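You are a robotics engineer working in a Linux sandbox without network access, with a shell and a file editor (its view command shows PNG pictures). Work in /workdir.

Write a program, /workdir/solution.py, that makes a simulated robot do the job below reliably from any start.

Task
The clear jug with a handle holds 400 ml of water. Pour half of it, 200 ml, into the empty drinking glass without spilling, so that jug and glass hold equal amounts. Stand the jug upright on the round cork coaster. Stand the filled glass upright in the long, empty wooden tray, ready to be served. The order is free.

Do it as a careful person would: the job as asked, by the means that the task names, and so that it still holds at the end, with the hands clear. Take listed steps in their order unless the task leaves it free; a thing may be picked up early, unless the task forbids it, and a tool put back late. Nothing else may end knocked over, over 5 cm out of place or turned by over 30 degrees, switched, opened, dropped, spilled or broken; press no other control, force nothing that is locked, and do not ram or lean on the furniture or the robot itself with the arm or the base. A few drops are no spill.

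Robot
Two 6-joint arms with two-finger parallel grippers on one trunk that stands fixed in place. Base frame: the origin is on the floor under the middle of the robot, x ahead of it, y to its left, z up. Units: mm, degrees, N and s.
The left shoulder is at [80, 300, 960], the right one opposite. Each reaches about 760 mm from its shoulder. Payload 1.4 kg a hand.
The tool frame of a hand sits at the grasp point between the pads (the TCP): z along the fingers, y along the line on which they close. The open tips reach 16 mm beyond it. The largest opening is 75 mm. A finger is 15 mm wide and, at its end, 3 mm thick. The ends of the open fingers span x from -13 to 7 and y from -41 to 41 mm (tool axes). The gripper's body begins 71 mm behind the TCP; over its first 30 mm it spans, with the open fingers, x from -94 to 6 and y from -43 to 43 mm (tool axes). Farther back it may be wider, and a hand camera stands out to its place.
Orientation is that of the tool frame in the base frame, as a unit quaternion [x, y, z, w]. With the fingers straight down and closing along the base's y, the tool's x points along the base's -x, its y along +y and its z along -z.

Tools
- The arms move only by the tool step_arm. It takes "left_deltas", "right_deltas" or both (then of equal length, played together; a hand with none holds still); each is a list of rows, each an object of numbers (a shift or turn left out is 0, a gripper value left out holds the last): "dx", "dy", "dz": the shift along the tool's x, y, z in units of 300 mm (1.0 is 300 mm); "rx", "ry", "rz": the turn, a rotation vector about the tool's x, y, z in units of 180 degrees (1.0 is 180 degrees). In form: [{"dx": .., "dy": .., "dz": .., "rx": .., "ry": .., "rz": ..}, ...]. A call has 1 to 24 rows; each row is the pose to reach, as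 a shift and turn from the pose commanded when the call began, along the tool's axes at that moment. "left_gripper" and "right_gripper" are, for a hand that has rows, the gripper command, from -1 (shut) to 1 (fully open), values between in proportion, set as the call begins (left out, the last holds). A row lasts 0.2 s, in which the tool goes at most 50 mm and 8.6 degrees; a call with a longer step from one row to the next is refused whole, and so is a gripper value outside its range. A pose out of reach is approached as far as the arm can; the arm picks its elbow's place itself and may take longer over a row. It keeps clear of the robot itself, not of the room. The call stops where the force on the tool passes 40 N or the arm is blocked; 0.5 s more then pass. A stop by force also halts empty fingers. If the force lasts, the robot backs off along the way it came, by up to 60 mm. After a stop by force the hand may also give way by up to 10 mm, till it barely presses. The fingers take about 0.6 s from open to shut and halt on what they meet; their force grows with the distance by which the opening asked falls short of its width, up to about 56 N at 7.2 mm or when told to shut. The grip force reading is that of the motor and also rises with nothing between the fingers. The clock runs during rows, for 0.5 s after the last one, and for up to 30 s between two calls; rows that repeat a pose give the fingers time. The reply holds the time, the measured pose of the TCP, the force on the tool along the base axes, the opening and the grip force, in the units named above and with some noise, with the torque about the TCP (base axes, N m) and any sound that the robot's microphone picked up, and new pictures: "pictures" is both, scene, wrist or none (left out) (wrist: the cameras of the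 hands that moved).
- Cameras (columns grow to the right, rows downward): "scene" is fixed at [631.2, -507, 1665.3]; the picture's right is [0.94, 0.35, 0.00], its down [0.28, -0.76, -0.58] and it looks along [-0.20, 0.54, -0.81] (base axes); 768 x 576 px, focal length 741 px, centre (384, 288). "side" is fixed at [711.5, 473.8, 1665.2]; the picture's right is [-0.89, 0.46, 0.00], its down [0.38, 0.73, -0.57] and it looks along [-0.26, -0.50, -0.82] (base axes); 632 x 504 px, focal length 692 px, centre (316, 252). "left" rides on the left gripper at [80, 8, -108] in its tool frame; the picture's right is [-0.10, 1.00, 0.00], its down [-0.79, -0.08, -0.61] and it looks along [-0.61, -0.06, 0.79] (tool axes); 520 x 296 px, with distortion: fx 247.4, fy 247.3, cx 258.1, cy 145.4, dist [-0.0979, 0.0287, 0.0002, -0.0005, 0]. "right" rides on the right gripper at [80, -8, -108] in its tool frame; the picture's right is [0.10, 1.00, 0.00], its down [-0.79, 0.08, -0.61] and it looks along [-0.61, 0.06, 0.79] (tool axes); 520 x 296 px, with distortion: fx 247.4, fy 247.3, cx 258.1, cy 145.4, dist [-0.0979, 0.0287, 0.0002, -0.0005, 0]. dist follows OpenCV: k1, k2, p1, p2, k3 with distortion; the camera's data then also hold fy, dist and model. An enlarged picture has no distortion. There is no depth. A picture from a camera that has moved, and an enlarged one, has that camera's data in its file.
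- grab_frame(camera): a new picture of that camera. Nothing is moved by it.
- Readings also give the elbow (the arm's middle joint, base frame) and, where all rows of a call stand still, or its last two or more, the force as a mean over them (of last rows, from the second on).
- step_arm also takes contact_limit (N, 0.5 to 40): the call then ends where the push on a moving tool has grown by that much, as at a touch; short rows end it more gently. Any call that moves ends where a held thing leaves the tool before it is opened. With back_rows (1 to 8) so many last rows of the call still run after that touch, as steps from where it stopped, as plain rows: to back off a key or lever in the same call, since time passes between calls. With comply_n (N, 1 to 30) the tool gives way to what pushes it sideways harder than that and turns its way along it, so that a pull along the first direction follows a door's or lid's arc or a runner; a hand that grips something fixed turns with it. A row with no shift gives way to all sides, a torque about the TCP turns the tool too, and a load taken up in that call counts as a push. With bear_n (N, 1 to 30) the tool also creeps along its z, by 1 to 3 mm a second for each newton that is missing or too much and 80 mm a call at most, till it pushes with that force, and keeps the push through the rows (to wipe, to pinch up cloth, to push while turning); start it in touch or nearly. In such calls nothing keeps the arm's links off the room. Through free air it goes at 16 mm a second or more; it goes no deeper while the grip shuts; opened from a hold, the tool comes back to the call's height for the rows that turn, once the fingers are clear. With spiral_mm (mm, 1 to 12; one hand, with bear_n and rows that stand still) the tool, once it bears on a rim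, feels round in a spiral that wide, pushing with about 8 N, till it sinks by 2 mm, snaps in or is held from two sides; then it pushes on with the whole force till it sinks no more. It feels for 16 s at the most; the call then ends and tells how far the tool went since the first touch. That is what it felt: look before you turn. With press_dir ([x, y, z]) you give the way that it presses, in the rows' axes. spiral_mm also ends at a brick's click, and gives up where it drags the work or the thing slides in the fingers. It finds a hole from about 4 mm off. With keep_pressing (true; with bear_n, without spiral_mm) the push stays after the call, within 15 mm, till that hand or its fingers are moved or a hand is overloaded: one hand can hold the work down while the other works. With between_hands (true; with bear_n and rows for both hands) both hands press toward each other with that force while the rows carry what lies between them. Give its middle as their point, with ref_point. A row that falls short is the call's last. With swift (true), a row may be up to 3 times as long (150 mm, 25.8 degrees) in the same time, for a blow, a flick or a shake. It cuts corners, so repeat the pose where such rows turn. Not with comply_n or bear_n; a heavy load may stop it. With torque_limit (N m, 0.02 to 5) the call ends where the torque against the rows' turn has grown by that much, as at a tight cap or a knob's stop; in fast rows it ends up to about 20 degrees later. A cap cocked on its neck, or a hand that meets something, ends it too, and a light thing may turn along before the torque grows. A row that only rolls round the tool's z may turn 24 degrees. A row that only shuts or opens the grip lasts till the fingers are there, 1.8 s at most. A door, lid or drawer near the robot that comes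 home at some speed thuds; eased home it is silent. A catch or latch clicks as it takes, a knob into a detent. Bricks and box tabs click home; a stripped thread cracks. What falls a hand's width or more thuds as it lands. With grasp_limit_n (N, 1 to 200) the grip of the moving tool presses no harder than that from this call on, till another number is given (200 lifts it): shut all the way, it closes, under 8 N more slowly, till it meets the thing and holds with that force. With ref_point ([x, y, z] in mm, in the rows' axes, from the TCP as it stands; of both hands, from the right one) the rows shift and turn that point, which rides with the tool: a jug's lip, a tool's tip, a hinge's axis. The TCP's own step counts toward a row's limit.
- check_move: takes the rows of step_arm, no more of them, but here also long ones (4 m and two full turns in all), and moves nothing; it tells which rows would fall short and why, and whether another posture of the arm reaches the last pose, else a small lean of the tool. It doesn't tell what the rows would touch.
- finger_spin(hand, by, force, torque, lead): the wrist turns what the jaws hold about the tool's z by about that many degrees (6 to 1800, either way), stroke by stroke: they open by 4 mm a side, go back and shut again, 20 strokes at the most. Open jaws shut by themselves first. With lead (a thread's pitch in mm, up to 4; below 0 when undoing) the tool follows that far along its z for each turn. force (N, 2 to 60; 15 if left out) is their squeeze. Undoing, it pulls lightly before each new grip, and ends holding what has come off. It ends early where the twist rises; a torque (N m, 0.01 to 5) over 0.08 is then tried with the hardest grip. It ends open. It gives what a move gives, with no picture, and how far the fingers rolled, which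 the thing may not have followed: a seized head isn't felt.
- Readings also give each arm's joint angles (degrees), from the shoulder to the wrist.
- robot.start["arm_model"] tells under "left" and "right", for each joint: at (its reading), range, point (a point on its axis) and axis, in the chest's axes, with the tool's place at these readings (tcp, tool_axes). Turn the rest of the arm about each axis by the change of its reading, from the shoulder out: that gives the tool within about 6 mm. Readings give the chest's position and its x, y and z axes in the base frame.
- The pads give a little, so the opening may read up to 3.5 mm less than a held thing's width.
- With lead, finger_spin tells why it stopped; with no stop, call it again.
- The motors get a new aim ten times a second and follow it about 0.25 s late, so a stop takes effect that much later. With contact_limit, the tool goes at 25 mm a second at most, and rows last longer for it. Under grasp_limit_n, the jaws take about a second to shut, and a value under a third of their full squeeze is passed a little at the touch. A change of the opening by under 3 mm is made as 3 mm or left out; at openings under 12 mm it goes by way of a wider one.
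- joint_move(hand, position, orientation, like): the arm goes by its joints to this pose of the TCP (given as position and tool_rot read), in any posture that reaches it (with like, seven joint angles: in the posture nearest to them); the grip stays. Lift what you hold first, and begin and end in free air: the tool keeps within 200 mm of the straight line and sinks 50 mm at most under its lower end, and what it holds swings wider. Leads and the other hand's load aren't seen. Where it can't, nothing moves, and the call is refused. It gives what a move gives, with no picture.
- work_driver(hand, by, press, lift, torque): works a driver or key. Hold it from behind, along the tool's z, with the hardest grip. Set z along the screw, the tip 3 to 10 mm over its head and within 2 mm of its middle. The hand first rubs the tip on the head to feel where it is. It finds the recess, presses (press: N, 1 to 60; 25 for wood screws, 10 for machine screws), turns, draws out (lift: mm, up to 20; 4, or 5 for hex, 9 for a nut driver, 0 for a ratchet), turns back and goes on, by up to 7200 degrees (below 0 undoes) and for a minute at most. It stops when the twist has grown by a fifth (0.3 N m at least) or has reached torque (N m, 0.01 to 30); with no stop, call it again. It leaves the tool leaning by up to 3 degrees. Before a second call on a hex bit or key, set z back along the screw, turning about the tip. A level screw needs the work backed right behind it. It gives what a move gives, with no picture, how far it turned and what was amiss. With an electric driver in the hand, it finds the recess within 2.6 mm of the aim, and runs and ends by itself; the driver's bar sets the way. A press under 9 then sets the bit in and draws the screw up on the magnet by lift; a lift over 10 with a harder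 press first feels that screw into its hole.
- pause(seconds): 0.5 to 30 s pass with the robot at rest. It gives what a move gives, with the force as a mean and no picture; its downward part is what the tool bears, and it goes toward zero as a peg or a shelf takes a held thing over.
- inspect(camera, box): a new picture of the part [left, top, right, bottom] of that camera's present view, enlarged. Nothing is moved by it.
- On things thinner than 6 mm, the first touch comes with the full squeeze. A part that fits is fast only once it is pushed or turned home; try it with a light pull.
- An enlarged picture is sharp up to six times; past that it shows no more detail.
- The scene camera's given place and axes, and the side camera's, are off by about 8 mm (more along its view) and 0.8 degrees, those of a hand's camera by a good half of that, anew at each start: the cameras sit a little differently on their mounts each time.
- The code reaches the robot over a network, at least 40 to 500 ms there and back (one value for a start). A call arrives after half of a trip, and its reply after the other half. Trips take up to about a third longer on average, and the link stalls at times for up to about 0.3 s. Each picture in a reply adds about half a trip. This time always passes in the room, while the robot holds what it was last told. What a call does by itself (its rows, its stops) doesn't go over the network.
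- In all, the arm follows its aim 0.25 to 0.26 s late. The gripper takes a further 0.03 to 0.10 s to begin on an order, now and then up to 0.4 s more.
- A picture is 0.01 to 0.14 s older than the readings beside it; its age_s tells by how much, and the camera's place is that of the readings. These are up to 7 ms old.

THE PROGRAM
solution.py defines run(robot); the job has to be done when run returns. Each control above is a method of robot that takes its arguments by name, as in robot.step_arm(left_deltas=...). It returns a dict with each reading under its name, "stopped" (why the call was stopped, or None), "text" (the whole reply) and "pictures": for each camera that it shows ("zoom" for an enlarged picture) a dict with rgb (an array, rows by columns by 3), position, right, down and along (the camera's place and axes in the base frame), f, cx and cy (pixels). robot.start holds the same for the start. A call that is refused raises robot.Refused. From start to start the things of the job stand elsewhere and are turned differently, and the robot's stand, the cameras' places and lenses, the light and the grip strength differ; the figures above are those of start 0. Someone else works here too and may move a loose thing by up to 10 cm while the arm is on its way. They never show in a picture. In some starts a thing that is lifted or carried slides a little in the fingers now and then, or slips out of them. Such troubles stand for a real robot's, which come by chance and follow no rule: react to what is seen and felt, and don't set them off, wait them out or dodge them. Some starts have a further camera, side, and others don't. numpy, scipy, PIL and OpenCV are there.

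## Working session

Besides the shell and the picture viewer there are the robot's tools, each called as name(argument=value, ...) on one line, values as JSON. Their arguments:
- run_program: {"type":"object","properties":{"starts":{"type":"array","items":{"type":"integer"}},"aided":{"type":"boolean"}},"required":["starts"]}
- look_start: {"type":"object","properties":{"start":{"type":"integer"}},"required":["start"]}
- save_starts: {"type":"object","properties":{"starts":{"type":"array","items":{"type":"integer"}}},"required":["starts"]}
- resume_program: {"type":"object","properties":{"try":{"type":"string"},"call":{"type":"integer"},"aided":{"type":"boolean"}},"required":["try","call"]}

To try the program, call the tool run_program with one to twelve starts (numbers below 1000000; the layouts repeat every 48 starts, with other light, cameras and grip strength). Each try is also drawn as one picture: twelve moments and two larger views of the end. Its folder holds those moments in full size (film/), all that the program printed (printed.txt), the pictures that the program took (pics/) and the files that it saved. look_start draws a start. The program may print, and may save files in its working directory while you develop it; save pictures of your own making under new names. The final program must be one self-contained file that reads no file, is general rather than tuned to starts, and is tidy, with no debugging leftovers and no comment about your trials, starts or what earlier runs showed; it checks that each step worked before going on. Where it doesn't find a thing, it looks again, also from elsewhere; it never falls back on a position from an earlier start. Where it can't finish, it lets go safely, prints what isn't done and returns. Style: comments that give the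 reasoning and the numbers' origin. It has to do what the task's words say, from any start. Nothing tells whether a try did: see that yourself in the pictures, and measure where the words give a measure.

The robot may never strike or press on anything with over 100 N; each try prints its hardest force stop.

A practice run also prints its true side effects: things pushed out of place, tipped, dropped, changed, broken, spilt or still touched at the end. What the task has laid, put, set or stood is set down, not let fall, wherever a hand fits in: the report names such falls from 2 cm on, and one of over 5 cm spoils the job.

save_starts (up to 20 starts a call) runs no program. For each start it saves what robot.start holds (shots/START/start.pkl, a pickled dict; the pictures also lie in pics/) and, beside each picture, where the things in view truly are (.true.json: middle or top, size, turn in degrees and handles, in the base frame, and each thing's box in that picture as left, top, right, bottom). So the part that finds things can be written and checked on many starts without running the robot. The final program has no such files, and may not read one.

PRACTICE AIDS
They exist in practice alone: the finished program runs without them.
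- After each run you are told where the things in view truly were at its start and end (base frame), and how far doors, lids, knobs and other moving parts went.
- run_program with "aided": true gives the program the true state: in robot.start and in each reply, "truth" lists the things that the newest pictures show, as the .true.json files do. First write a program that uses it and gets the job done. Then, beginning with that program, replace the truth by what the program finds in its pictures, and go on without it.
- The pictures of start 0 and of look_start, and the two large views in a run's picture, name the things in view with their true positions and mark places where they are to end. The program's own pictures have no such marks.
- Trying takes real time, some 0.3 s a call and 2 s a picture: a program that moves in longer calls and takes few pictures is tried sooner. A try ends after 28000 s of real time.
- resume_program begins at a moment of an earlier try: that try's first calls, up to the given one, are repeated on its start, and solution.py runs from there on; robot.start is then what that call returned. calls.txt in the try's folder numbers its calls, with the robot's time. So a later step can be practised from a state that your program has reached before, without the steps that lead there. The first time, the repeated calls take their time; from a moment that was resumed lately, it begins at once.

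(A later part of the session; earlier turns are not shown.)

```bash
cd /workdir; cat src/c_plan.py
```

```text
# ---------------------------------------------------------------- planning

# What the hands keep clear of, as upright blocks with round corners in each thing's own frame:
# middle along x, half length, half width, corner radius, height. The jug's handle is on its +x side.
BLOCKS = {"jug": [(0, 0, 0, 47, 168), (50, 27, 0, 10, 158), (-40, 0, 0, 14, 168)],
          "glass": [(0, 0, 0, 40, 92)], "coaster": [(0, 0, 0, 50, 6)], "tray": [(0, 125, 65, 0, 40)]}
# The furniture, as least and greatest corners, wide enough for wherever the robot stands at the desk.
FURNITURE = np.array([[[-900, -900, 0], [1200, 900, DESK]],
                      [[-70, -445, 0], [172, 445, 858]],  # the robot's trunk, its mast and its shoulders
                      [[-90, -45, 0], [0, 45, 1700]],
                      [[10, -350, 0], [110, -250, 1070]],
                      [[10, 250, 0], [110, 350, 1070]],
                      [[620, 165, 0], [1200, 900, 775]],  # keyboard and mouse
                      [[520, 195, 1085], [1200, 600, 1500]],  # the shade of the desk lamp, and its arm
                      [[620, -200, 1150], [1200, 460, 1500]]])


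def ring(radius, z, count=12):
    angle = np.arange(count) * 2 * np.pi / count
    return np.c_[radius * np.cos(angle), radius * np.sin(angle), np.full(count, z)]


LIP = np.array([-50.0, 0, 167])  # the tip of the jug's spout
HULLS = {"jug": np.vstack([ring(44, 0), ring(46, 45), ring(42, 95), ring(38, 166), LIP, [85, 0, 110], [70, 0, 70]]),
         "glass": np.vstack([ring(37, 0), ring(40, 92)])}
WEIGHS_AT = {"jug": np.array([3, 0, 55, 1]), "glass": np.array([0, 0, 36, 1])}

# The square-on grip on the handle: one finger through the loop, the bar between the pads.
# Pouring is then a roll of the wrist. A steeper hand jams under the handle's arch, and a
# flatter one brings the hand's camera down on the desk.
HANDLE_GRIP = shift(80.5, 0, 100) @ pointing(90, 15) @ shift(0, 0, 6)

# The robot takes an arm for blocked when it comes to rest some 65 mm from its order, and then
# lets it sink by that much. So a loaded arm only rests in postures that sag clearly less.
MOST_SAG = 65.0
READY = 25.0  # a tilt at which the jug doesn't run over even if it slides in the fingers
POURING_TILTS = np.array([READY, 38, 50, 62, 72, 84])
GOOD = 12.0  # room, in mm or degrees, that covers the arms' own errors
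LIFTS = {"jug": 26, "glass": 62}  # carried no higher than clears the coaster, or the tray's wall


def comfort(room):
    """The score of so much room: steep until it is enough, gentle from there on."""
    return 3 * np.minimum(room, GOOD) + 0.3 * np.minimum(room, 2 * GOOD)


def rim_grip(name, heading, pitch, side):
    """A pinch of the wall at the rim, in the vessel's frame: both are wider than the jaws open.

    The glass is pinched shallowly, so that the finger inside stays above the water.
    """
    radius, height = {"jug": (37, 154), "glass": (38, 87)}[name]
    return turn("z", heading) @ shift(0, side * radius, height) @ pointing(0, pitch)


def pouring(glass, heading, tilt, floor, lean):
    """The jug on its way to pour toward a heading: it tips as it nears the glass.

    From 50 degrees on, well before water comes, the lip stays 11 mm short of the glass's middle,
    which leaves room for the arc of the stream, and 20 mm over its rim, unless the jug's foot
    would then be lower than floor. The jug may lean sideways about its lip; once it is tipped,
    that does little but turn the stream.
    """
    short = 11 + 1.45 * np.maximum(50 - tilt, 0)
    angle = np.radians(tilt)
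    height = np.maximum(glass[2, 3] + 112, floor + 167 * np.cos(angle) - 9 * np.sin(angle))
    return (standing(glass[0, 3], glass[1, 3], heading + 180, 0) @ shift(short, 0, height)
            @ turn("y", -tilt) @ turn("x", lean) @ shift(*-LIP))


def looking(arm, point, heading, pitch, back, up, aside):
    """Hand poses that put the hand's camera so far back from a point and over it, looking some degrees aside."""
    return (standing(point[0], point[1], heading, point[2]) @ shift(-back, 0, up) @ pointing(aside, pitch)
            @ shift(-80, -8 * arm.sign, 108))


def heading_of(vessel):
    """The yaw of a vessel that may be tipped toward its spout."""
    return bearing(vessel[..., :3, 1]) - 90


def carrying(start, ends, swing, bulge, lift, lean, count):
    """A vessel's poses from start to over ends, on a bowed line, turning by swing and coming to this lean.

    Its foot keeps at least lift over the desk.
    """
    share = np.linspace(0, 1, count)
    way = ends[..., :3, 3] - start[:3, 3]
    swing, bulge, lift = (np.asarray(value)[..., None] for value in (swing, bulge, lift + lean[2, 3]))
    aside = bulge * np.sin(np.pi * share) / np.hypot(way[..., :1], way[..., 1:2]).clip(50)
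    height = DESK + lift + (start[2, 3] - DESK - lift).clip(0) * (1 - share)
    tilts = np.outer(1 - share, rotation_of(turn("z", -heading_of(start)) @ start)) + np.outer(share, rotation_of(lean))
    return standing(start[0, 3] + share * way[..., :1] - aside * way[..., 1:2],
                    start[1, 3] + share * way[..., 1:2] + aside * way[..., :1],
                    heading_of(start) + swing * share, height) @ rotated(tilts)


class Hold:
    """A way to hold a vessel. grip is the hand's pose, as it is read, in the vessel's frame."""

    def __init__(self, arm, name, mass, grip, home, by_handle=False):
        self.arm, self.name, self.mass, self.home, self.by_handle = arm, name, mass, home, by_handle
        self.grip = self.planned = grip

    @property
    def pose(self):
        return self.arm.pose @ inverse(self.grip)

    def outside(self, hand):
        """Where the fingers are clear of the vessel: back out of the handle, or up off the rim."""
        return hand @ shift(0, 0, -60) if self.by_handle else shift(0, 0, 48) @ hand

    def leans(self):
        """Rotation vectors by which the vessel may be left leaning, from none to all that it has swivelled.

        The hand can't always make up for a swivel between the pads: the desk may be in its way.
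        """
        hanging = self.planned @ inverse(self.grip)
        axis = self.grip[:3, 1] * [1, 1, 0]
        swivel = rotation_of(turn("z", -heading_of(hanging)) @ hanging) @ axis / (axis @ axis)
        return np.outer([0, 0.25, 0.5, 0.75, 1], swivel * axis)


class Planner:
    """Rates candidate moves by the least room they leave, and picks among them."""

    def __init__(self, arms, places, shown):
        self.arms, self.places, self.shown = arms, places, shown

    def gap(self, points, radii, skip):
        """Least distance from balls to the things on the desk."""
        gap = np.full(points.shape[:-2], np.inf)
        for name, place in self.places.items():
            if name not in skip:
                local = moved(inverse(place), points)
                for middle, length, width, corner, height in BLOCKS[name]:
                    out = np.hypot((abs(local[..., 0] - middle) - length).clip(0),
                                   (abs(local[..., 1]) - width).clip(0)) - corner
                    up = local[..., 2] - height
                    distance = np.where((out > 0) & (up > 0), np.hypot(out, up), np.maximum(out, up))
                    gap = np.minimum(gap, (distance - radii).min(-1))
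        return gap

    def room(self, arm, joints, skip=(), others=None):
        """Room of a hand at these joints: to the joints' ends, the furniture, the things, the other arm.

        The robot cuts moves short that bring its arms near each other, so they stay 25 mm apart.
        """
        balls = arm.balls(joints)
        if others is None:
            others = next(other.balls(other.aim) for other in self.arms if other is not arm)
        others = others.reshape(-1, 3)
        squares = (balls ** 2).sum(-1)[..., None] + (others ** 2).sum(-1) - 2 * balls @ others.T
        apart = np.sqrt(squares.clip(0)) - Arm.RADII[:, None] - np.resize(Arm.RADII, len(others))
        boxes = [(np.linalg.norm(balls - balls.clip(*box), axis=-1) - Arm.RADII).min(-1) for box in FURNITURE]
        return least(arm.margin(joints), *boxes, self.gap(balls, Arm.RADII, skip), apart.min((-1, -2)) - 25)

    def loaded(self, hold, poses, most_sag=MOST_SAG, skip=()):
        """The same for a hand that holds a vessel at these poses, with its sag and its own room."""
        arm, hand = hold.arm, poses @ hold.grip
        joints = arm.joints(hand)
        orders = joints + arm.sag(joints, hold.mass, (inverse(hold.grip) @ WEIGHS_AT[hold.name])[..., :3])
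        sag = np.linalg.norm(arm.frames(orders)[-1][..., :3, 3] - hand[..., :3, 3], axis=-1)
        return least(self.room(arm, joints, (hold.name,)), arm.margin(orders), most_sag - sag,
                     self.gap(moved(poses, HULLS[hold.name]), 0, (hold.name, "coaster", *skip)))

    def standing_room(self, hold, poses):
        """Room for taking a vessel that stands at these poses, or for leaving it there."""
        outside = self.room(hold.arm, hold.arm.joints(hold.outside(poses @ hold.grip)), (hold.name,))
        return least(outside + 4, self.loaded(hold, poses, skip=["tray"] * (hold.name == "glass")))

    def landing(self, hold, start, spots, costs, liking=None, lean=np.zeros(3)):
        """Where to stand a held vessel, and the way to over there. Gives a score, the room, the end, the way.

        liking(ends) adds to the score of end poses.
        """
        spot, swing = choices(np.arange(len(spots)), np.arange(-210, 211, 10) if hold.name == "jug" else np.arange(-100, 101, 10))
        # A leaning vessel comes down on the edge of its foot, and rocks flat as the fingers open.
        lean = shift(0, 0, HULLS[hold.name][0, 0] * np.sin(np.radians(np.linalg.norm(lean)))) @ rotated(lean)
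        ends = standing(spots[spot, 0], spots[spot, 1], heading_of(start) + swing, spots[spot, 2]) @ lean
        lifts = (LIFTS[hold.name] + 16 * hold.by_handle) + np.array([0, 26, 60])
        hovers = shift(0, 0, DESK + lifts[0] - spots[spot, 2]) @ ends
        room = np.minimum(self.standing_room(hold, ends), self.loaded(hold, hovers))
        score = comfort(room) - costs[spot] - 0.01 * abs(swing) + (liking(ends) if liking else 0)
        end, bulge, lift = choices(np.argsort(-score)[:24], (0, -70, 70), lifts)
        # The way is gone without a halt, so its sag counts only at its end.
        ways = carrying(start, ends[end], swing[end], bulge, lift, lean, 9)[:, 1:]
        way = self.loaded(hold, ways, MOST_SAG + np.r_[np.full(7, 25), 0]).min(-1)
        score = score[end] + comfort(np.minimum(room[end], way)) - comfort(room[end]) - 0.03 * abs(bulge) - 0.1 * (lift - lifts[0])
        best = score.argmax()
        return (score[best], min(room[end[best]], way[best]), ends[end[best]],
                carrying(start, ends[end[best]], swing[end[best]], bulge[best], lift[best], lean, 40))

    def delivery(self, hold, liking):
        """The room, the end and the way for bringing a held vessel to its goal, or else back to where it stood."""
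        spots, costs = self.goals(hold)
        spots, costs = np.vstack([spots, hold.home[:3, 3]]), np.r_[costs, 45]
        start, plans = hold.arm.target @ inverse(hold.grip), []
        for lean in hold.leans():
            score, room, end, way = self.landing(hold, start, spots, costs, liking, lean)
            plans.append((score - 1.5 * np.linalg.norm(lean), room, end, np.vstack([between(start, way[0], 5), way])))
            if room > GOOD and score > 0:
                break
        _, room, end, way = max(plans, key=lambda plan: plan[0])
        if room < -10:
            raise Trouble(f"there is no room to stand the {hold.name}")
        return room, end, way

    def goals(self, hold):
        """The spots where a vessel is to stand, and what each costs."""
        if hold.name == "jug":
            return moved(self.places["coaster"], [[0, 0, 6]]), np.zeros(1)
        # The tray's floor is 242 x 122 mm. Its middle is best, but often beyond the reach.
        along, across = choices(np.arange(-72, 73, 12), (-12, 0, 12))
        costs = 0.08 * abs(along) + 0.3 * (abs(along) - 55).clip(0) + 0.8 * abs(across)
        return moved(self.places["tray"], np.c_[along, across, 0 * along + 4]), costs

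    def handle_liking(self, handle):
        """A score for poses of the jug: high where it can be taken by the handle, and rising toward there."""
        yaws = np.arange(0, 360, 5)
        room = self.standing_room(handle, standing(*self.places["coaster"][:2, 3], yaws, DESK + 6))

        def liking(ends):
            then = np.interp(heading_of(ends), yaws, room, period=360)
            left_to_turn = abs(wrapped(heading_of(ends) - yaws[room.argmax()]))
            return 8 * (then > GOOD) + 0.5 * then.clip(0, 1.5 * GOOD) - 0.05 * left_to_turn
        return liking

    def pinch(self, name, mass, arms, liking=None):
        """The best pinch at the rim for bringing a vessel to its goal."""
        place, plans = self.places[name], []
        # On the jug the pinch, 90 degrees round from the hand's heading, keeps 45 from spout and handle.
        headings = np.r_[-45:46:15, 135:226:15] if name == "jug" else np.arange(-120, 121, 10) - heading_of(place)
        pitches = (35, 40, 45, 52, 60, 70, 80) if name == "jug" else (20, 23, 26, 30, 35, 42, 50)
        for arm in arms:
            for pitch, side in zip(*choices(pitches, (-1, 1))):
                grips = rim_grip(name, headings, pitch, side)
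                start = standing(*place[:2, 3], heading_of(place), DESK + LIFTS[name])
                holds = Hold(arm, name, mass, grips, place)
                pick = np.minimum(self.standing_room(holds, place), self.loaded(holds, start) + 4)
                askew = abs(wrapped(heading_of(place) + headings - bearing(place[:3, 3] - arm.base)))
                for k in np.argsort(0.02 * askew - np.minimum(pick, 2 * GOOD))[:5 if name == "jug" else 1]:
                    if pick[k] > 0:
                        hold = Hold(arm, name, mass, grips[k], place)
                        score, room, end, _ = self.landing(hold, start, *self.goals(hold), liking)
                        score += comfort(min(pick[k], room)) - comfort(room) + 0.25 * min(pitch, 42) + 1.5 * min(pitch, pitches[2])
                        plans.append((score, min(pick[k], room), hold))
        _, room, hold = max(plans, key=lambda plan: plan[0], default=(0, 0, None))
        if room < 2:
            raise Trouble(f"there is no way to carry the {name} by its rim")
        return hold

    def pour(self, hold):
        """The heading to pour toward, the height that the jug's foot keeps, its lean, and the way there."""
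        glass, start = self.places["glass"], hold.arm.target @ inverse(hold.grip)
        heading, floor, lean = choices(np.arange(0, 360, 3), (DESK + 42, DESK + 68), hold.leans()[::2, 0])
        poses = pouring(glass, heading[:, None], POURING_TILTS, floor[:, None], lean[:, None])
        room = self.loaded(hold, poses).min(-1)
        usable = np.argsort(-room)[:90]
        raised = shift(0, 0, (floor - moved(start, HULLS["jug"])[:, 2].min()).clip(0)) @ start
        ways = np.array([between(raised[k], poses[k, 0], 9) for k in usable])
        # The way there only halts where it may, so its sag doesn't count.
        room = np.minimum(room[usable], self.loaded(hold, ways, np.inf).min(-1) + 4)
        score = np.minimum(room, 1.5 * GOOD) + 0.05 * room - 0.1 * floor[usable] - 0.6 * abs(lean[usable])
        if room[score.argmax()] < 0:
            raise Trouble("there is no room to pour")
        k = usable[score.argmax()]
        return heading[k], floor[k], lean[k], np.vstack([between(start, raised[k], 5), between(raised[k], poses[k, 0])])

    def stage(self, hold, way):
        """The first part of a held vessel's way: some 90 mm, up to a place where the arm may rest."""
        gone = np.r_[0, np.cumsum(distance(way[1:], way[:-1]))]
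        halts = (gone > 90) & (gone < gone[-1] - 40) & (self.loaded(hold, way) > 0)
        return way[:halts.argmax() + 1] if halts.any() else way

    def pouring_lean(self, hold, heading, floor):
        """The least lean of the jug that leaves room for all of the pouring."""
        lean = hold.leans()[:, 0]
        room = self.loaded(hold, pouring(self.places["glass"], heading, POURING_TILTS, floor, lean[:, None])).min(-1)
        if room.max() < -8:
            raise Trouble("there is no room left to pour")
        return lean[(np.minimum(room, GOOD) - 0.3 * abs(lean)).argmax()]

    def watch(self, arm, hold, jugs):
        """A pose from which this hand's camera sees the glass and, aslant, the jug at these poses."""
        glass, heading = self.places["glass"], heading_of(jugs[-1])
        aslant, aside, pitch, back, up = choices(np.arange(-100, 101, 10), np.arange(-12, 13, 6), (35, 40, 45, 50),
                                                 (230, 265, 300, 340), (60, 85, 110))
        poses = looking(arm, glass[:3, 3] + [0, 0, 92], heading + aslant, pitch, back, up, aside)
        room = self.room(arm, arm.joints(poses), ("jug",), hold.arm.balls(hold.arm.joints(jugs @ hold.grip)))
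        mouths, bodies = (moved(jugs, points).reshape(-1, 3) for points in (HULLS["jug"][36:49], HULLS["jug"][12:36:2]))
        score = (np.minimum(room, 1.5 * GOOD) + 60 * self.shown(arm, poses, moved(glass, HULLS["glass"]))
                 + 50 * self.shown(arm, poses, mouths) + 15 * self.shown(arm, poses, bodies)
                 - 0.15 * abs(abs(aslant) - 45) - 0.03 * back - 15 * abs(up / back - 0.33))
        return poses[score.argmax()]

    def viewpoint(self, arm, name, heading):
        """A pose, near this heading, from which the hand's camera looks down at all of a vessel."""
        place, height = self.places[name], HULLS[name][:, 2].max()
        round_by, tipped, back, up = choices(np.arange(-90, 91, 15), np.arange(-20, 11, 5), (-30, 0, 30, 70), (0, 30, 60))
        poses = looking(arm, place[:3, 3], heading + round_by, 62 + tipped,
                        190 + 0.3 * height + back, 150 + 0.6 * height + up, 0)
        # Until a hand has looked, the fixed cameras' places may be 25 mm off, hence the wider room.
        score = (np.minimum(self.room(arm, arm.joints(poses)), 2.5 * GOOD) + 40 * self.shown(arm, poses, moved(place, HULLS[name]))
                 - 0.1 * abs(round_by) - 0.2 * abs(tipped) - 0.05 * abs(back) - 0.05 * up)
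        return poses[score.argmax()]

    def parking(self, arm, eyes):
        """A pose out to the side, in which the arm hides least of the desk from cameras at these places."""
        yaw, upper = choices((50, 75, 100, 125), (107, 80))
        joints = np.c_[arm.sign * yaw, upper, 0 * yaw + 100, upper - 45, 0 * yaw, 0 * yaw]
        frames = arm.frames(joints)
        balls = np.concatenate([arm.balls(joints), moved(frames[1], [[x, 0, 0] for x in (0, 90, 180)])], -2)
        x, y = choices(np.arange(280, 760, 40), np.arange(-280, 140, 40))
        cost = 0.0003 * yaw + 0.01 * (upper < 100) + (self.room(arm, joints) < GOOD)
        for eye in eyes:
            rays = np.c_[x, y, 0 * x + DESK + 40] - eye
            rays /= np.linalg.norm(rays, axis=1, keepdims=True)
            along = (balls - eye) @ rays.T
            aside = ((balls - eye) ** 2).sum(-1, keepdims=True) - along.clip(0) ** 2
            cost += (aside < np.r_[Arm.RADII, 50, 50, 50][:, None] ** 2).any(-2).mean(-1)
        return frames[-1][cost.argmin()]

    def route(self, arm, pose):
        """The room and the joint angles to a pose through free air, arching over or drawing back from what is in the way."""
        share = np.linspace(0, 1, 41)[:, None]
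        upper, elbow, hurry = choices((-12, 0, 6, 12, 20, 30, 42), (0, 15, 30, 45), (0, -1, 1))
        arch = np.minimum(1, 5 * np.minimum(share, 1 - share))
        routes = arm.aim + share * (arm.joints(pose) - arm.aim) + np.zeros((len(upper), 1, 1))
        routes[..., 1:3] += arch * np.c_[upper, elbow][:, None]
        # The arm may swing round before it stretches, or after.
        routes[..., :1] += hurry[:, None, None] * share * (1 - share) * (routes[0, -1, 0] - routes[0, 0, 0])
        room = self.room(arm, routes)
        # Near its ends a route has no more room than they have; in between it should have plenty.
        wanted = least(3 * GOOD, room[0, 0] + 150 * share[:, 0], room[0, -1] + 150 * (1 - share[:, 0]))
        wanted = np.minimum(wanted, np.maximum(arm.margin(routes), 0.8 * min(GOOD, room[0, 0], room[0, -1])))
        lack = (wanted - room).clip(0).max(-1)
        best = (lack + 0.05 * abs(upper) + 0.05 * elbow + abs(hurry)).argmin()
        return room[best].min() - min(0, room[0, 0]), routes[best]
```

```bash
cd /workdir; cat src/d_sight.py
```

```text
# ---------------------------------------------------------------- what the things look like
# Clear glass has no colour to go by, only fine lines: rims, outlines, the edge of the water.
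# Each thing is a set of such lines, measured off enlarged pictures, in its own frame.

HEIGHTS = {"jug": 167, "glass": 92, "coaster": 6, "tray": 40}
WALLS = {"jug": ([0, 20, 40, 65, 90, 115, 140, 167], [43.8, 45.5, 46.9, 46.2, 43, 40, 38, 40.3]),
         "glass": ([0, 92], [35.2, 39.8])}  # heights, and the outer radius at each
HANDLE = np.array([[54, 0, 148], [68, 0, 143], [76.5, 0, 135], [82, 0, 120], [81, 0, 98], [74.5, 0, 79.5],
                   [67, 0, 61], [53.5, 0, 50]])  # its middle line
# The edge of a finger as its own camera sees it; y counts outward from the pad.
FINGER = np.array([[-39.1, 0.7, -29.9], [-6.5, -0.4, 13.4], [7.1, 1.2, 19.5], [5.7, 7.5, -8.4],
                   [8.6, 22.5, -52.2], [7.7, 23.5, -59.5]])


THICK = 2.5  # the walls
FLOORS = {"jug": 2.0, "glass": 12.0}


def volume(name, level):
    """The ml that stand in a vessel up to this height."""
    z = np.linspace(FLOORS[name], level, 50)
    return np.pi * np.mean((np.interp(z, *WALLS[name]) - THICK) ** 2) * (level - FLOORS[name]) / 1000


def level_of(name, amount):
    """How high so many ml stand in a vessel."""
    heights = np.linspace(FLOORS[name], HEIGHTS[name], 20)
    return np.interp(amount, [volume(name, height) for height in heights], heights)


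def around(name, pose, pad):
    """Points that enclose a thing with a border."""
    radius = {"jug": 75, "glass": 40, "coaster": 50, "tray": 135}[name] + pad
    return moved(pose, np.vstack([ring(radius, -pad / 2), ring(radius, HEIGHTS[name] + pad / 2)]))


def dense(corners, steps):
    corners = np.asarray(corners, float)
    marks = np.linspace(0, len(corners) - 1, steps * (len(corners) - 1) + 1)
    return np.stack([np.interp(marks, np.arange(len(corners)), column) for column in corners.T], -1)


def round_points(radius, degrees, z):
    angle = np.radians(degrees)
    return np.stack(np.broadcast_arrays(radius * np.cos(angle), radius * np.sin(angle), z), -1)


def flared(radius, degrees, z):
    """Points on the jug's wall, which the spout draws out by 11 mm at the rim."""
    spout = 11 * np.exp(-(wrapped(degrees - 180) / 22) ** 2) * np.clip((z - 136) / 31, 0, 1)
    return round_points(radius + spout, degrees, z)


def outline(name, eye, fine, level=None):
    """The lines that a thing shows to an eye at this place in its frame.

    fine sets their steps, and level is the height of the water in the glass, if that is known.
    """
    toward = bearing(eye)[..., None]
    around = np.linspace(0, 360, 24 * fine + 1)
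    front = toward + np.linspace(-60, 60, 5 * fine + 1)
    if name == "coaster":
        return [round_points(49.5, around, 6), round_points(50, front, 0)]
    if name == "tray":
        corners = np.array([[1, 1, 1], [-1, 1, 1], [-1, -1, 1], [1, -1, 1], [1, 1, 1]])
        return [dense(corners * size, 4 * fine) for size in ([125, 65, 40], [121, 61, 40], [125, 65, 0])]
    z = np.linspace(5, HEIGHTS[name] - 5, (12 if name == "jug" else 7) * fine)
    radius = np.interp(z, *WALLS[name])
    # The outline of a turned shape lies where the line of sight grazes it.
    graze = (radius + np.gradient(radius, z) * (eye[..., 2:] - z)) / np.hypot(eye[..., :1], eye[..., 1:2])
    graze = np.degrees(np.arccos(graze.clip(-1, 1)))
    foot = round_points(WALLS[name][1][0], front, 0.5)
    if name == "glass":
        water = [round_points(np.interp(level, *WALLS[name]) - THICK, around[::2], level)] if level else []
        return [round_points(38.4, around, 91.3), round_points(33, around[::2], 10), foot, *water,
                round_points(radius, toward - graze, z), round_points(radius, toward + graze, z)]
    bar, half = dense(HANDLE, fine), np.array([6, 7.6, 6])
    aside = np.cross(np.gradient(bar, axis=0), bar - eye[..., None, :]) * half
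    aside *= half / np.linalg.norm(aside, axis=-1, keepdims=True)
    return [flared(39, around, 167), foot, bar + aside, bar - aside,
            flared(radius, toward - graze, z), flared(radius, toward + graze, z)]


def climb(rate, mean, spread, rounds=7, count=140):
    """Seeks the peak of rate: draws trials, then draws anew like the best of them, and so on.

    Gives the best trial, its rating, and the spread that is left.
    """
    random = np.random.default_rng(0)
    best = mean = np.asarray(mean, float)
    spread = np.diag(spread) if np.ndim(spread) == 1 else spread
    for _ in range(rounds):
        trials = np.vstack([best, mean + random.standard_normal((count, len(mean))) @ spread])
        ratings = rate(trials)
        top = trials[np.argsort(-ratings)[:count // 8]]
        scatter = 0.6 * (top - mean).T @ (top - mean) / len(top) + 0.4 * spread.T @ spread
        best, mean, spread = top[0], top.mean(0), np.linalg.cholesky(scatter + 1e-9 * np.eye(len(mean))).T
    return best, ratings.max(), spread


def nudged(pose, pivot, changes):
    """A pose shifted and turned (mm and a rotation vector, base axes) about a point."""
    return shift(*(pivot + changes[..., :3]).T) @ rotated(changes[..., 3:]) @ shift(*-pivot) @ pose


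class View:
    """A picture with its camera, in which things are found by laying their outlines over it."""

    def __init__(self, picture, offset=0.0):
        self.rgb = picture["rgb"].astype(np.float32)
        self.camera = shift(*(picture["position"] + offset))
        self.camera[:3, :3] = np.c_[picture["right"], picture["down"], picture["along"]]
        self.focus, self.centre = picture["f"], np.array([picture["cx"], picture["cy"]]) - 0.5
        self.free = np.ones(self.rgb.shape[:2], np.uint8)  # not behind the camera's own fingers
        self.level = None  # of the water in the glass
        self.fields = {}

    def pixels(self, poses, points):
        local = moved(inverse(self.camera) @ poses, points)
        return (self.centre + self.focus * local[..., :2] / local[..., 2:].clip(1)).astype(np.float32)

    def eye(self, poses):
        return moved(inverse(poses), self.camera[None, :3, 3])[..., 0, :]

    def scale(self, point):
        """Pixels for a mm at a point."""
        return self.focus / np.linalg.norm(point - self.camera[:3, 3])

    def field(self, blur):
        """For each pixel, how clearly a line runs there and which way, blurred by so many pixels.

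        The strength is taken against the neighbourhood and the grain, so that a faint line counts
        like a bold one in any light. The way is kept as twice and four times the angle: then light
        on dark is the same as dark on light, and lines that run across cancel out.
        """
        blur = round(2 * blur) / 2
        if not self.fields:
            grey = cv2.GaussianBlur(self.rgb.mean(2), None, 1)
            way = cv2.Scharr(grey, -1, 0, 1) - 1j * cv2.Scharr(grey, -1, 1, 0)
            power = abs(way) ** 2 + 1e-6
            grain = 6 * np.median(power) + 1
            clear = self.free * power / np.sqrt((cv2.GaussianBlur(power, None, 2.5) + grain) * (power + grain))
            twice = way ** 2 / power
            self.fields[0] = (np.dstack([twice, twice ** 2]) * clear[..., None] / 2).astype(np.complex64).view(np.float32)
        if blur not in self.fields:
            self.fields[blur] = cv2.GaussianBlur(self.fields[0], None, blur)
        return self.fields[blur]

    @staticmethod
    def sample(image, pixels):
        rows = pixels.reshape(-1, *pixels.shape[-2:])
        values = [cv2.remap(image, part, None, cv2.INTER_LINEAR) for part in np.array_split(rows, len(rows) // 30000 + 1)]
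        return np.concatenate(values).reshape(pixels.shape[:-1] + image.shape[2:])

    def match(self, poses, lines, blur):
        """How well the picture bears out these lines at each pose: about 0 for none, 1 for all."""
        marks = []
        for line in lines:
            pixels = self.pixels(poses, line)
            way = np.diff(pixels, axis=-2).view(np.complex64)[..., 0]
            twice = way.conj() ** 2 / (abs(way) ** 2 + 1e-9)
            seen = self.sample(self.field(blur), (pixels[..., 1:, :] + pixels[..., :-1, :]) / 2).view(np.complex64)
            marks.append((seen[..., 0] * twice + seen[..., 1] * twice ** 2).real.mean(-1))
        # The root favours a pose that explains all lines fairly over one that explains a few well.
        roots = np.sqrt(np.clip(marks, -0.1, None) + 0.15)
        return np.average(roots, 0, [line.shape[-2] for line in lines]) ** 2 - 0.15

    def wooden(self, poses, name):
        """The share of the coaster's or tray's top that has the warm colour of wood and cork."""
        x, y = choices(np.linspace(-1, 1, 5), (-1, 0, 1))
        points = np.c_[x, y, 0 * x + 1] * ([110, 52, 35] if name == "tray" else [30, 30, 6])
        red, green, blue = np.moveaxis(self.sample(self.rgb, self.pixels(poses, points)), -1, 0)
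        return ((red > 1.25 * blue + 8) & (red > 1.03 * green) & (red < 1.7 * green)).mean(-1)

    def rate(self, name, poses, blur, fine=1):
        rating = self.match(poses, outline(name, self.eye(poses), fine, self.level), blur)
        return rating * self.wooden(poses, name) if name in ("coaster", "tray") else rating

    def fit(self, name, guess, aside, up, tilt, anchor=None):
        """The pose near a guess that the picture bears out best, and how well.

        aside, up and tilt tell by how much the guess is typically off, where it tilts about the
        point anchor.
        """
        middle = moved(guess, [[0, 0, HEIGHTS[name] / 2]])[0]
        anchor = middle if anchor is None else anchor
        doubt = np.array([aside, aside, up, tilt, tilt, 6 if name in ("jug", "tray") else 0.01])
        scale = self.scale(middle)

        def rate(poses, blur, fine):
            change = poses @ inverse(guess)
            change = np.c_[moved(change, [anchor])[:, 0] - anchor, rotation_of(change)]
            return self.rate(name, poses, blur * scale, fine) - 0.004 * ((change / doubt) ** 2).sum(-1)

        count = 1500 + int(10 * aside ** 2)
        trials = nudged(guess, anchor, np.random.default_rng(0).standard_normal((count, 6)) * doubt)
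        ratings, fits = rate(trials, 2.5, 1), []
        for _ in range(4):
            pose = trials[ratings.argmax()]
            ratings[np.linalg.norm(trials[:, :3, 3] - pose[:3, 3], axis=1) < 0.7 * min(aside, 15)] = -1
            pivot = middle + pose[:3, 3] - guess[:3, 3]
            change, _, spread = climb(lambda changes: rate(nudged(pose, pivot, changes), 1.5, 1), np.zeros(6),
                                      np.minimum(doubt, [5, 5, 5, 3, 3, 6]))
            change, rating, spread = climb(lambda changes: rate(nudged(pose, pivot, changes), 0.7, 2), change, 1.5 * spread)
            fits.append((nudged(pose, pivot, change), rating, pivot + change[:3], spread))
        pose, _, pivot, spread = max(fits, key=lambda fit: fit[1])
        change, rating, _ = climb(lambda changes: rate(nudged(pose, pivot, changes), 0.7, 2), np.zeros(6), 3 * spread, 10)
        return nudged(pose, pivot, change), rating

    def fit_held(self, hold, guess):
        """The same for a vessel in a hand, whose reading is off by some mm and degrees."""
        return self.fit(hold.name, guess, 9, 9, 5, hold.arm.pose[:3, 3])

    def turned_held(self, hold):
        """The likeliest pose of a held vessel that may have turned far, above all about the line between the pads."""
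        hand = hold.arm.pose
        changes = np.random.default_rng(0).standard_normal((20000, 6)) * [7, 7, 7, 18, 25, 12]
        poses = hand @ shift(*changes[:, :3].T) @ rotated(changes[:, 3:]) @ inverse(hold.planned)
        ratings, fits = self.rate(hold.name, poses, 4 * self.scale(hold.pose[:3, 3])), []
        for _ in range(4):
            best = ratings.argmax()
            ratings[np.linalg.norm(changes[:, 3:] - changes[best, 3:], axis=1) < 12] = -1
            fits.append(self.fit(hold.name, poses[best], 5, 5, 4, hand[:3, 3]))
        return max(fits, key=lambda fit: fit[1])[0]

    def water(self, name, pose):
        """Heights in an upright vessel, and how clearly the edge of the water shows at each."""
        z = np.arange(14, HEIGHTS[name] - 7, 0.25)[:, None]
        radius, toward = np.interp(z, *WALLS[name]) - THICK, bearing(self.eye(pose))
        arcs = [round_points(radius, toward + np.linspace(*ends, 40), z) for ends in ((-70, 70), (100, 260))]
        return z[:, 0], np.mean([self.match(pose, [arc], 0.5 * self.scale(pose[:3, 3])) for arc in arcs], 0)

    def blank(self, name, pose):
        """Hides the lines of a thing, so that they aren't taken for another's."""
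        for line in outline(name, self.eye(pose), 2):
            width = round(5 * self.scale(pose[:3, 3]))
            cv2.polylines(self.free, [self.pixels(pose, line).round().astype(np.int32)], False, 0, max(width, 2))
        self.fields = {}

    def search(self, name, count, near=None):
        """The likeliest few places of a thing on the part of the desk that is in reach, or near a place."""
        step = 8 if name == "tray" else 5
        poses = standing(*choices(np.arange(220, 880, step), np.arange(-440, 320, step),
                                  np.arange(0, 180, 6) if name == "tray" else [0]))
        if near is not None:
            poses = poses[distance(poses, near) < 140]
        middles = self.sample(self.free, self.pixels(poses, [[0, 0, HEIGHTS[name] / 2]]))[:, 0]
        poses = poses[middles > 0]
        if name in ("coaster", "tray") and len(poses):
            poses = poses[self.wooden(poses, name) > 0.45]
        if not len(poses):
            return []
        blur = 0.5 * step * self.scale(poses[:, :3, 3].mean(0))
        ratings, places = self.rate(name, poses, blur), []
        while len(places) < count and ratings.max() > 0:
            place = poses[ratings.argmax()]
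            ratings[distance(poses, place) < 25] = 0
            places.append(self.spun(name, place))
        return places

    def spun(self, name, place):
        """The jug at this place, turned to where handle and spout show. Other things as they are."""
        if name != "jug":
            return place
        turned = place @ turn("z", np.arange(0, 360, 5))
        return turned[self.rate(name, turned, 2 * self.scale(place[:3, 3]), 2).argmax()]


def finger_lines(opening):
    edge = dense(FINGER, 8) + [0, opening / 2, 0]
    return [edge, edge * [1, -1, 1]]


def mount_error(view, arm):
    """How far a hand's camera sits from its given place, in the tool frame, told by the open fingers."""
    lines = finger_lines(arm.opening)

    def rate(errors, blur):
        return view.match(arm.pose @ shift(*-errors.T), lines, blur)

    error, _, spread = climb(lambda errors: rate(errors, 2), np.zeros(3), [5, 4, 6])
    error, rating, _ = climb(lambda errors: rate(errors, 0), error, 2 * spread)
    return error, rating


def hide_hand(view, arm):
    """Blanks the camera's own fingers and the rail that they run on."""
    fingers = [np.vstack([line, [[8, line[-1, 1], -85], [-60, line[0, 1], -65]]]) for line in finger_lines(arm.opening)]
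    rail = [[6, -50, -66], [6, 50, -66], [6, 50, -110], [6, -50, -110]]
    for part in (*fingers, rail):
        cv2.fillPoly(view.free, [view.pixels(arm.pose, part).astype(np.int32)], 0)
    view.free = cv2.erode(view.free, np.ones((7, 7), np.uint8))


def levelled(pose, anchor):
    """Stands a pose upright by turning it about a point."""
    axis = np.cross(pose[:3, 2], [0, 0, 1])
    return nudged(pose, anchor, np.r_[0, 0, 0, np.degrees(axis)])


def enlarged(robot, camera, pose=None, points=None):
    """A picture of the part of a camera's view that holds these points, or of all of it."""
    lens = robot.start["pictures"][camera]
    size = lens["rgb"].shape[1::-1]
    box = np.array([(0, 0), size])
    if points is not None:
        local = moved(inverse(pose), points)
        rays = local[:, :2] / local[:, 2:].clip(20)
        squares, (k1, k2) = (rays ** 2).sum(1, keepdims=True).clip(0, 2), lens.get("dist", (0, 0))[:2]
        pixels = [lens["cx"], lens["cy"]] + lens["f"] * rays * (1 + k1 * squares + k2 * squares ** 2)
        part = np.clip([pixels.min(0), pixels.max(0)], 0, size)
        box = part if (part[1] - part[0]).min() > 30 else box
    return robot.inspect(camera=camera, box=box.astype(int).ravel().tolist())["pictures"]["zoom"]


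class Camera:
    """A fixed camera. Its errors come to much the same shift all over the desk, which it learns."""

    # Ratings from which a thing counts as seen; look-alikes stay below.
    SEEN = {"coaster": 0.5, "tray": 0.5, "jug": 0.33, "glass": 0.33}

    def __init__(self, robot, name):
        self.robot, self.name = robot, name
        self.given = View(robot.start["pictures"][name]).camera
        self.sights = {}  # where it saw the standing things, without the offset
        self.offset = np.zeros(3)
        self.distrust()

    def distrust(self):
        """It sits some 8 mm off its given place, and looks some 0.8 degrees aside."""
        self.doubt = np.hypot(8, 0.014 * np.linalg.norm(self.given[:3, 3] - [500, 0, DESK]))

    def mend(self, errors, gain):
        """Shifts the offset by the errors of the named things' sights. Along a line of sight they tell nothing."""
        rays = np.array([self.sights[name][:3, 3] - self.given[:3, 3] for name in errors])
        errors = np.array(list(errors.values()))
        across = errors - rays * ((errors * rays).sum(1) / (rays ** 2).sum(1))[:, None]
        self.offset = self.offset + gain * across.mean(0)

    def learn(self, name, place):
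        """Corrects the offset by a thing that a hand has found at this place, to some 4 mm."""
        self.mend({name: (place - self.place(name, place[2, 3]))[:3, 3]}, self.doubt ** 2 / (self.doubt ** 2 + 4 ** 2))
        self.doubt = 4.0

    def view(self, points=None):
        return View(enlarged(self.robot, self.name, shift(*self.offset) @ self.given, points), self.offset)

    def place(self, name, z=DESK):
        return self.grounded(self.sights[name], z)

    def grounded(self, sight, z=DESK):
        """Where a sight puts a thing that stands at this height, which tells more than its size does."""
        foot, ray = sight[:3, 3] + self.offset, sight[:3, 3] - self.given[:3, 3]
        foot = foot + ray * (z - foot[2]) / ray[2]
        return standing(foot[0], foot[1], heading_of(sight), z)

    def spot(self, wide, name, last, anywhere, jug):
        """A sight of a thing, or None, and its rating. jug is a pose not to take for the glass."""
        def fit(view, guess, doubt):
            if name == "glass" and jug is not None:
                view.blank("jug", jug)
            return view.fit(name, guess, doubt, doubt, 0.5)

        fits = [] if last is None else [fit(wide, last, 4)]
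        sure = name in self.sights and fits[0][1] > 1.3 * self.SEEN[name]
        if not sure:
            fits += [fit(wide, guess, 4) for guess in wide.search(name, 5, None if anywhere else last)]
        if not sure and name in WALLS:
            # The fine lines of glass are only told from their look-alikes in an enlarged picture.
            likely, fits = sorted(fits, key=lambda fit: -fit[1]), []
            for guess, rating in likely:
                if (rating > max(0.65 * likely[0][1], 0.6 * self.SEEN[name]) and len(fits) < 3
                        and all(distance(guess, pose) > 15 for pose, _ in fits)):
                    view = self.view(around(name, guess, 25))
                    fits.append(fit(view, view.spun(name, guess), 7))
                    if fits[-1][1] > 1.4 * self.SEEN[name]:
                        break
        pose, rating = max(fits, key=lambda fit: fit[1], default=(None, 0))
        return shift(*-self.offset) @ pose if rating > self.SEEN[name] else None, rating


class Eyes:
    """All cameras. The fixed ones keep track of the things; those on the hands look closely."""

    def __init__(self, robot, arms):
        self.robot, pictures = robot, robot.start["pictures"]
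        self.cameras = [Camera(robot, name) for name in ("scene", "side") if name in pictures]
        self.mounts, self.mount_errors, self.windows = {}, {}, {}
        for arm in arms:
            view = View(pictures[arm.side])
            hide_hand(view, arm)
            self.mounts[arm], self.mount_errors[arm] = inverse(arm.pose) @ view.camera, (np.zeros(3), 0.0)
            view.camera, view.free[[0, -1]], view.free[:, [0, -1]] = self.mounts[arm], 0, 0
            self.windows[arm] = view, cv2.distanceTransform(view.free, cv2.DIST_L2, 3)

    def shown(self, arm, poses, points):
        """The share of points that an open hand at these poses would see, with 5 degrees to spare for its errors."""
        view, clearance = self.windows[arm]
        return (view.sample(clearance, view.pixels(inverse(poses), points)) / (0.09 * view.focus)).clip(0, 1).mean(-1)

    def hand(self, arm, points=None):
        picture = enlarged(self.robot, arm.side, arm.pose @ self.mounts[arm], points)
        view = View(picture, arm.pose[:3, :3] @ self.mount_errors[arm][0])
        hide_hand(view, arm)
        return view

    def calibrate(self, arm):
        """Finds how the hand's camera sits; dark fingers show poorly on the desk, so the best try is kept."""
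        if self.mount_errors[arm][1] < 0.8 and arm.opening > 70:
            found = mount_error(View(enlarged(self.robot, arm.side)), arm)
            self.mount_errors[arm] = max(found, self.mount_errors[arm], key=lambda error: error[1])

    def seers(self, name):
        """The fixed cameras that have seen a thing where it stands, the surest first."""
        return sorted((camera for camera in self.cameras if name in camera.sights), key=lambda camera: camera.doubt)

    def forget(self, name):
        for camera in self.seers(name):
            del camera.sights[name]

    def match(self, heights):
        """Sets the less sure fixed camera right by the surer one, through the things that both see at these heights."""
        surer, *others = sorted(self.cameras, key=lambda camera: camera.doubt)
        for other in others:
            errors = {name: (surer.place(name, z) - other.place(name, z))[:3, 3]
                      for name, z in heights.items() if name in surer.sights and name in other.sights}
            if errors:
                other.mend(errors, 1)
                other.doubt = min(other.doubt, surer.doubt + 1)

    def find(self, name, last, anywhere, jug, slack, wides):
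        """Looks for a thing by the fixed cameras, first where it stood. Tells whether it is "still" or "moved".

        Gives None if it isn't seen. wides keeps the cameras' whole pictures from one thing to the next.
        """
        seers, news, still = self.seers(name), [], False
        for camera in seers + [camera for camera in self.cameras if camera not in seers]:
            wides[camera] = wides.get(camera) or camera.view()
            sight, rating = camera.spot(wides[camera], name, last, anywhere, jug)
            if sight is None:
                continue
            if camera in seers:
                away = distance(camera.grounded(sight), camera.place(name))
            else:
                away = np.inf if last is None else distance(camera.grounded(sight), last) - 2 * camera.doubt
            if away > slack:
                news.append((rating, camera, sight))
                continue
            still = True
            camera.sights.setdefault(name, sight)
            if not anywhere:
                break
        if still or not news:
            return "still" if still else None
        self.forget(name)
        _, best, best_sight = max(news, key=lambda new: new[0])
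        for _, camera, sight in news:
            if distance(camera.grounded(sight), best.grounded(best_sight)) < 10 + 2 * (camera.doubt + best.doubt):
                camera.sights[name] = sight
        return "moved"

    def held(self, hold, watch=None):
        """Where a held vessel is seen, by the fixed cameras or in the watching view if there is one; else None."""
        def fixed():
            return [camera.view(around(hold.name, hold.pose, 40)) for camera in self.cameras]

        views = [watch] if watch else fixed()
        fits = [view.fit_held(hold, hold.pose) for view in views]
        if max(rating for _, rating in fits) < 0.42:
            # It is hidden or has turned in the fingers. What one picture suggests, the others must bear out.
            witnesses = views + (fixed() if watch else []) + [self.hand(hold.arm)]
            guesses = [hold.pose] + [view.turned_held(hold) for view in witnesses]
            trials = [[view.fit_held(hold, guess) for view in witnesses] for guess in guesses]
            support = [sum(max(0, rating - 0.23) for _, rating in trial) for trial in trials]
            support[0] += 0.06
            *fits, (own, own_rating) = trials[np.argmax(support)]
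            fits = fits[:len(views)]
            # The holding hand's own camera shares its errors, so it only tells of a big turn.
            if not watch and max(rating for _, rating in fits) < 0.3 and own_rating > 0.25:
                return own if angle_between(own, hold.pose) > 12 else None
        seen = sorted(((*fit, view) for fit, view in zip(fits, views) if fit[1] > 0.3), key=lambda sight: -sight[1])
        if not seen:
            return None
        # A picture tells how the vessel is turned, and its place to 2 mm across the line of sight, but
        # along it only to 3 % of the distance. The arm's reading, good to 6 mm, or 9 in height, fills in.
        pose = nudged(hold.pose, hold.arm.pose[:3, 3], np.r_[0, 0, 0, rotation_of(seen[0][0] @ inverse(hold.pose))])
        middle = [0, 0, HEIGHTS[hold.name] / 2, 1]
        weights, pull = np.diag(1 / np.square([6, 6, 9])), 0
        for sight, _, view in seen:
            ray = (sight @ middle - view.camera[:, 3])[:3]
            weight = inverse(2 ** 2 * np.eye(3) + 0.03 ** 2 * np.outer(ray, ray))
            weights, pull = weights + weight, pull + weight @ ((sight - pose) @ middle)[:3]
        return shift(*np.linalg.solve(weights, pull)) @ pose
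```

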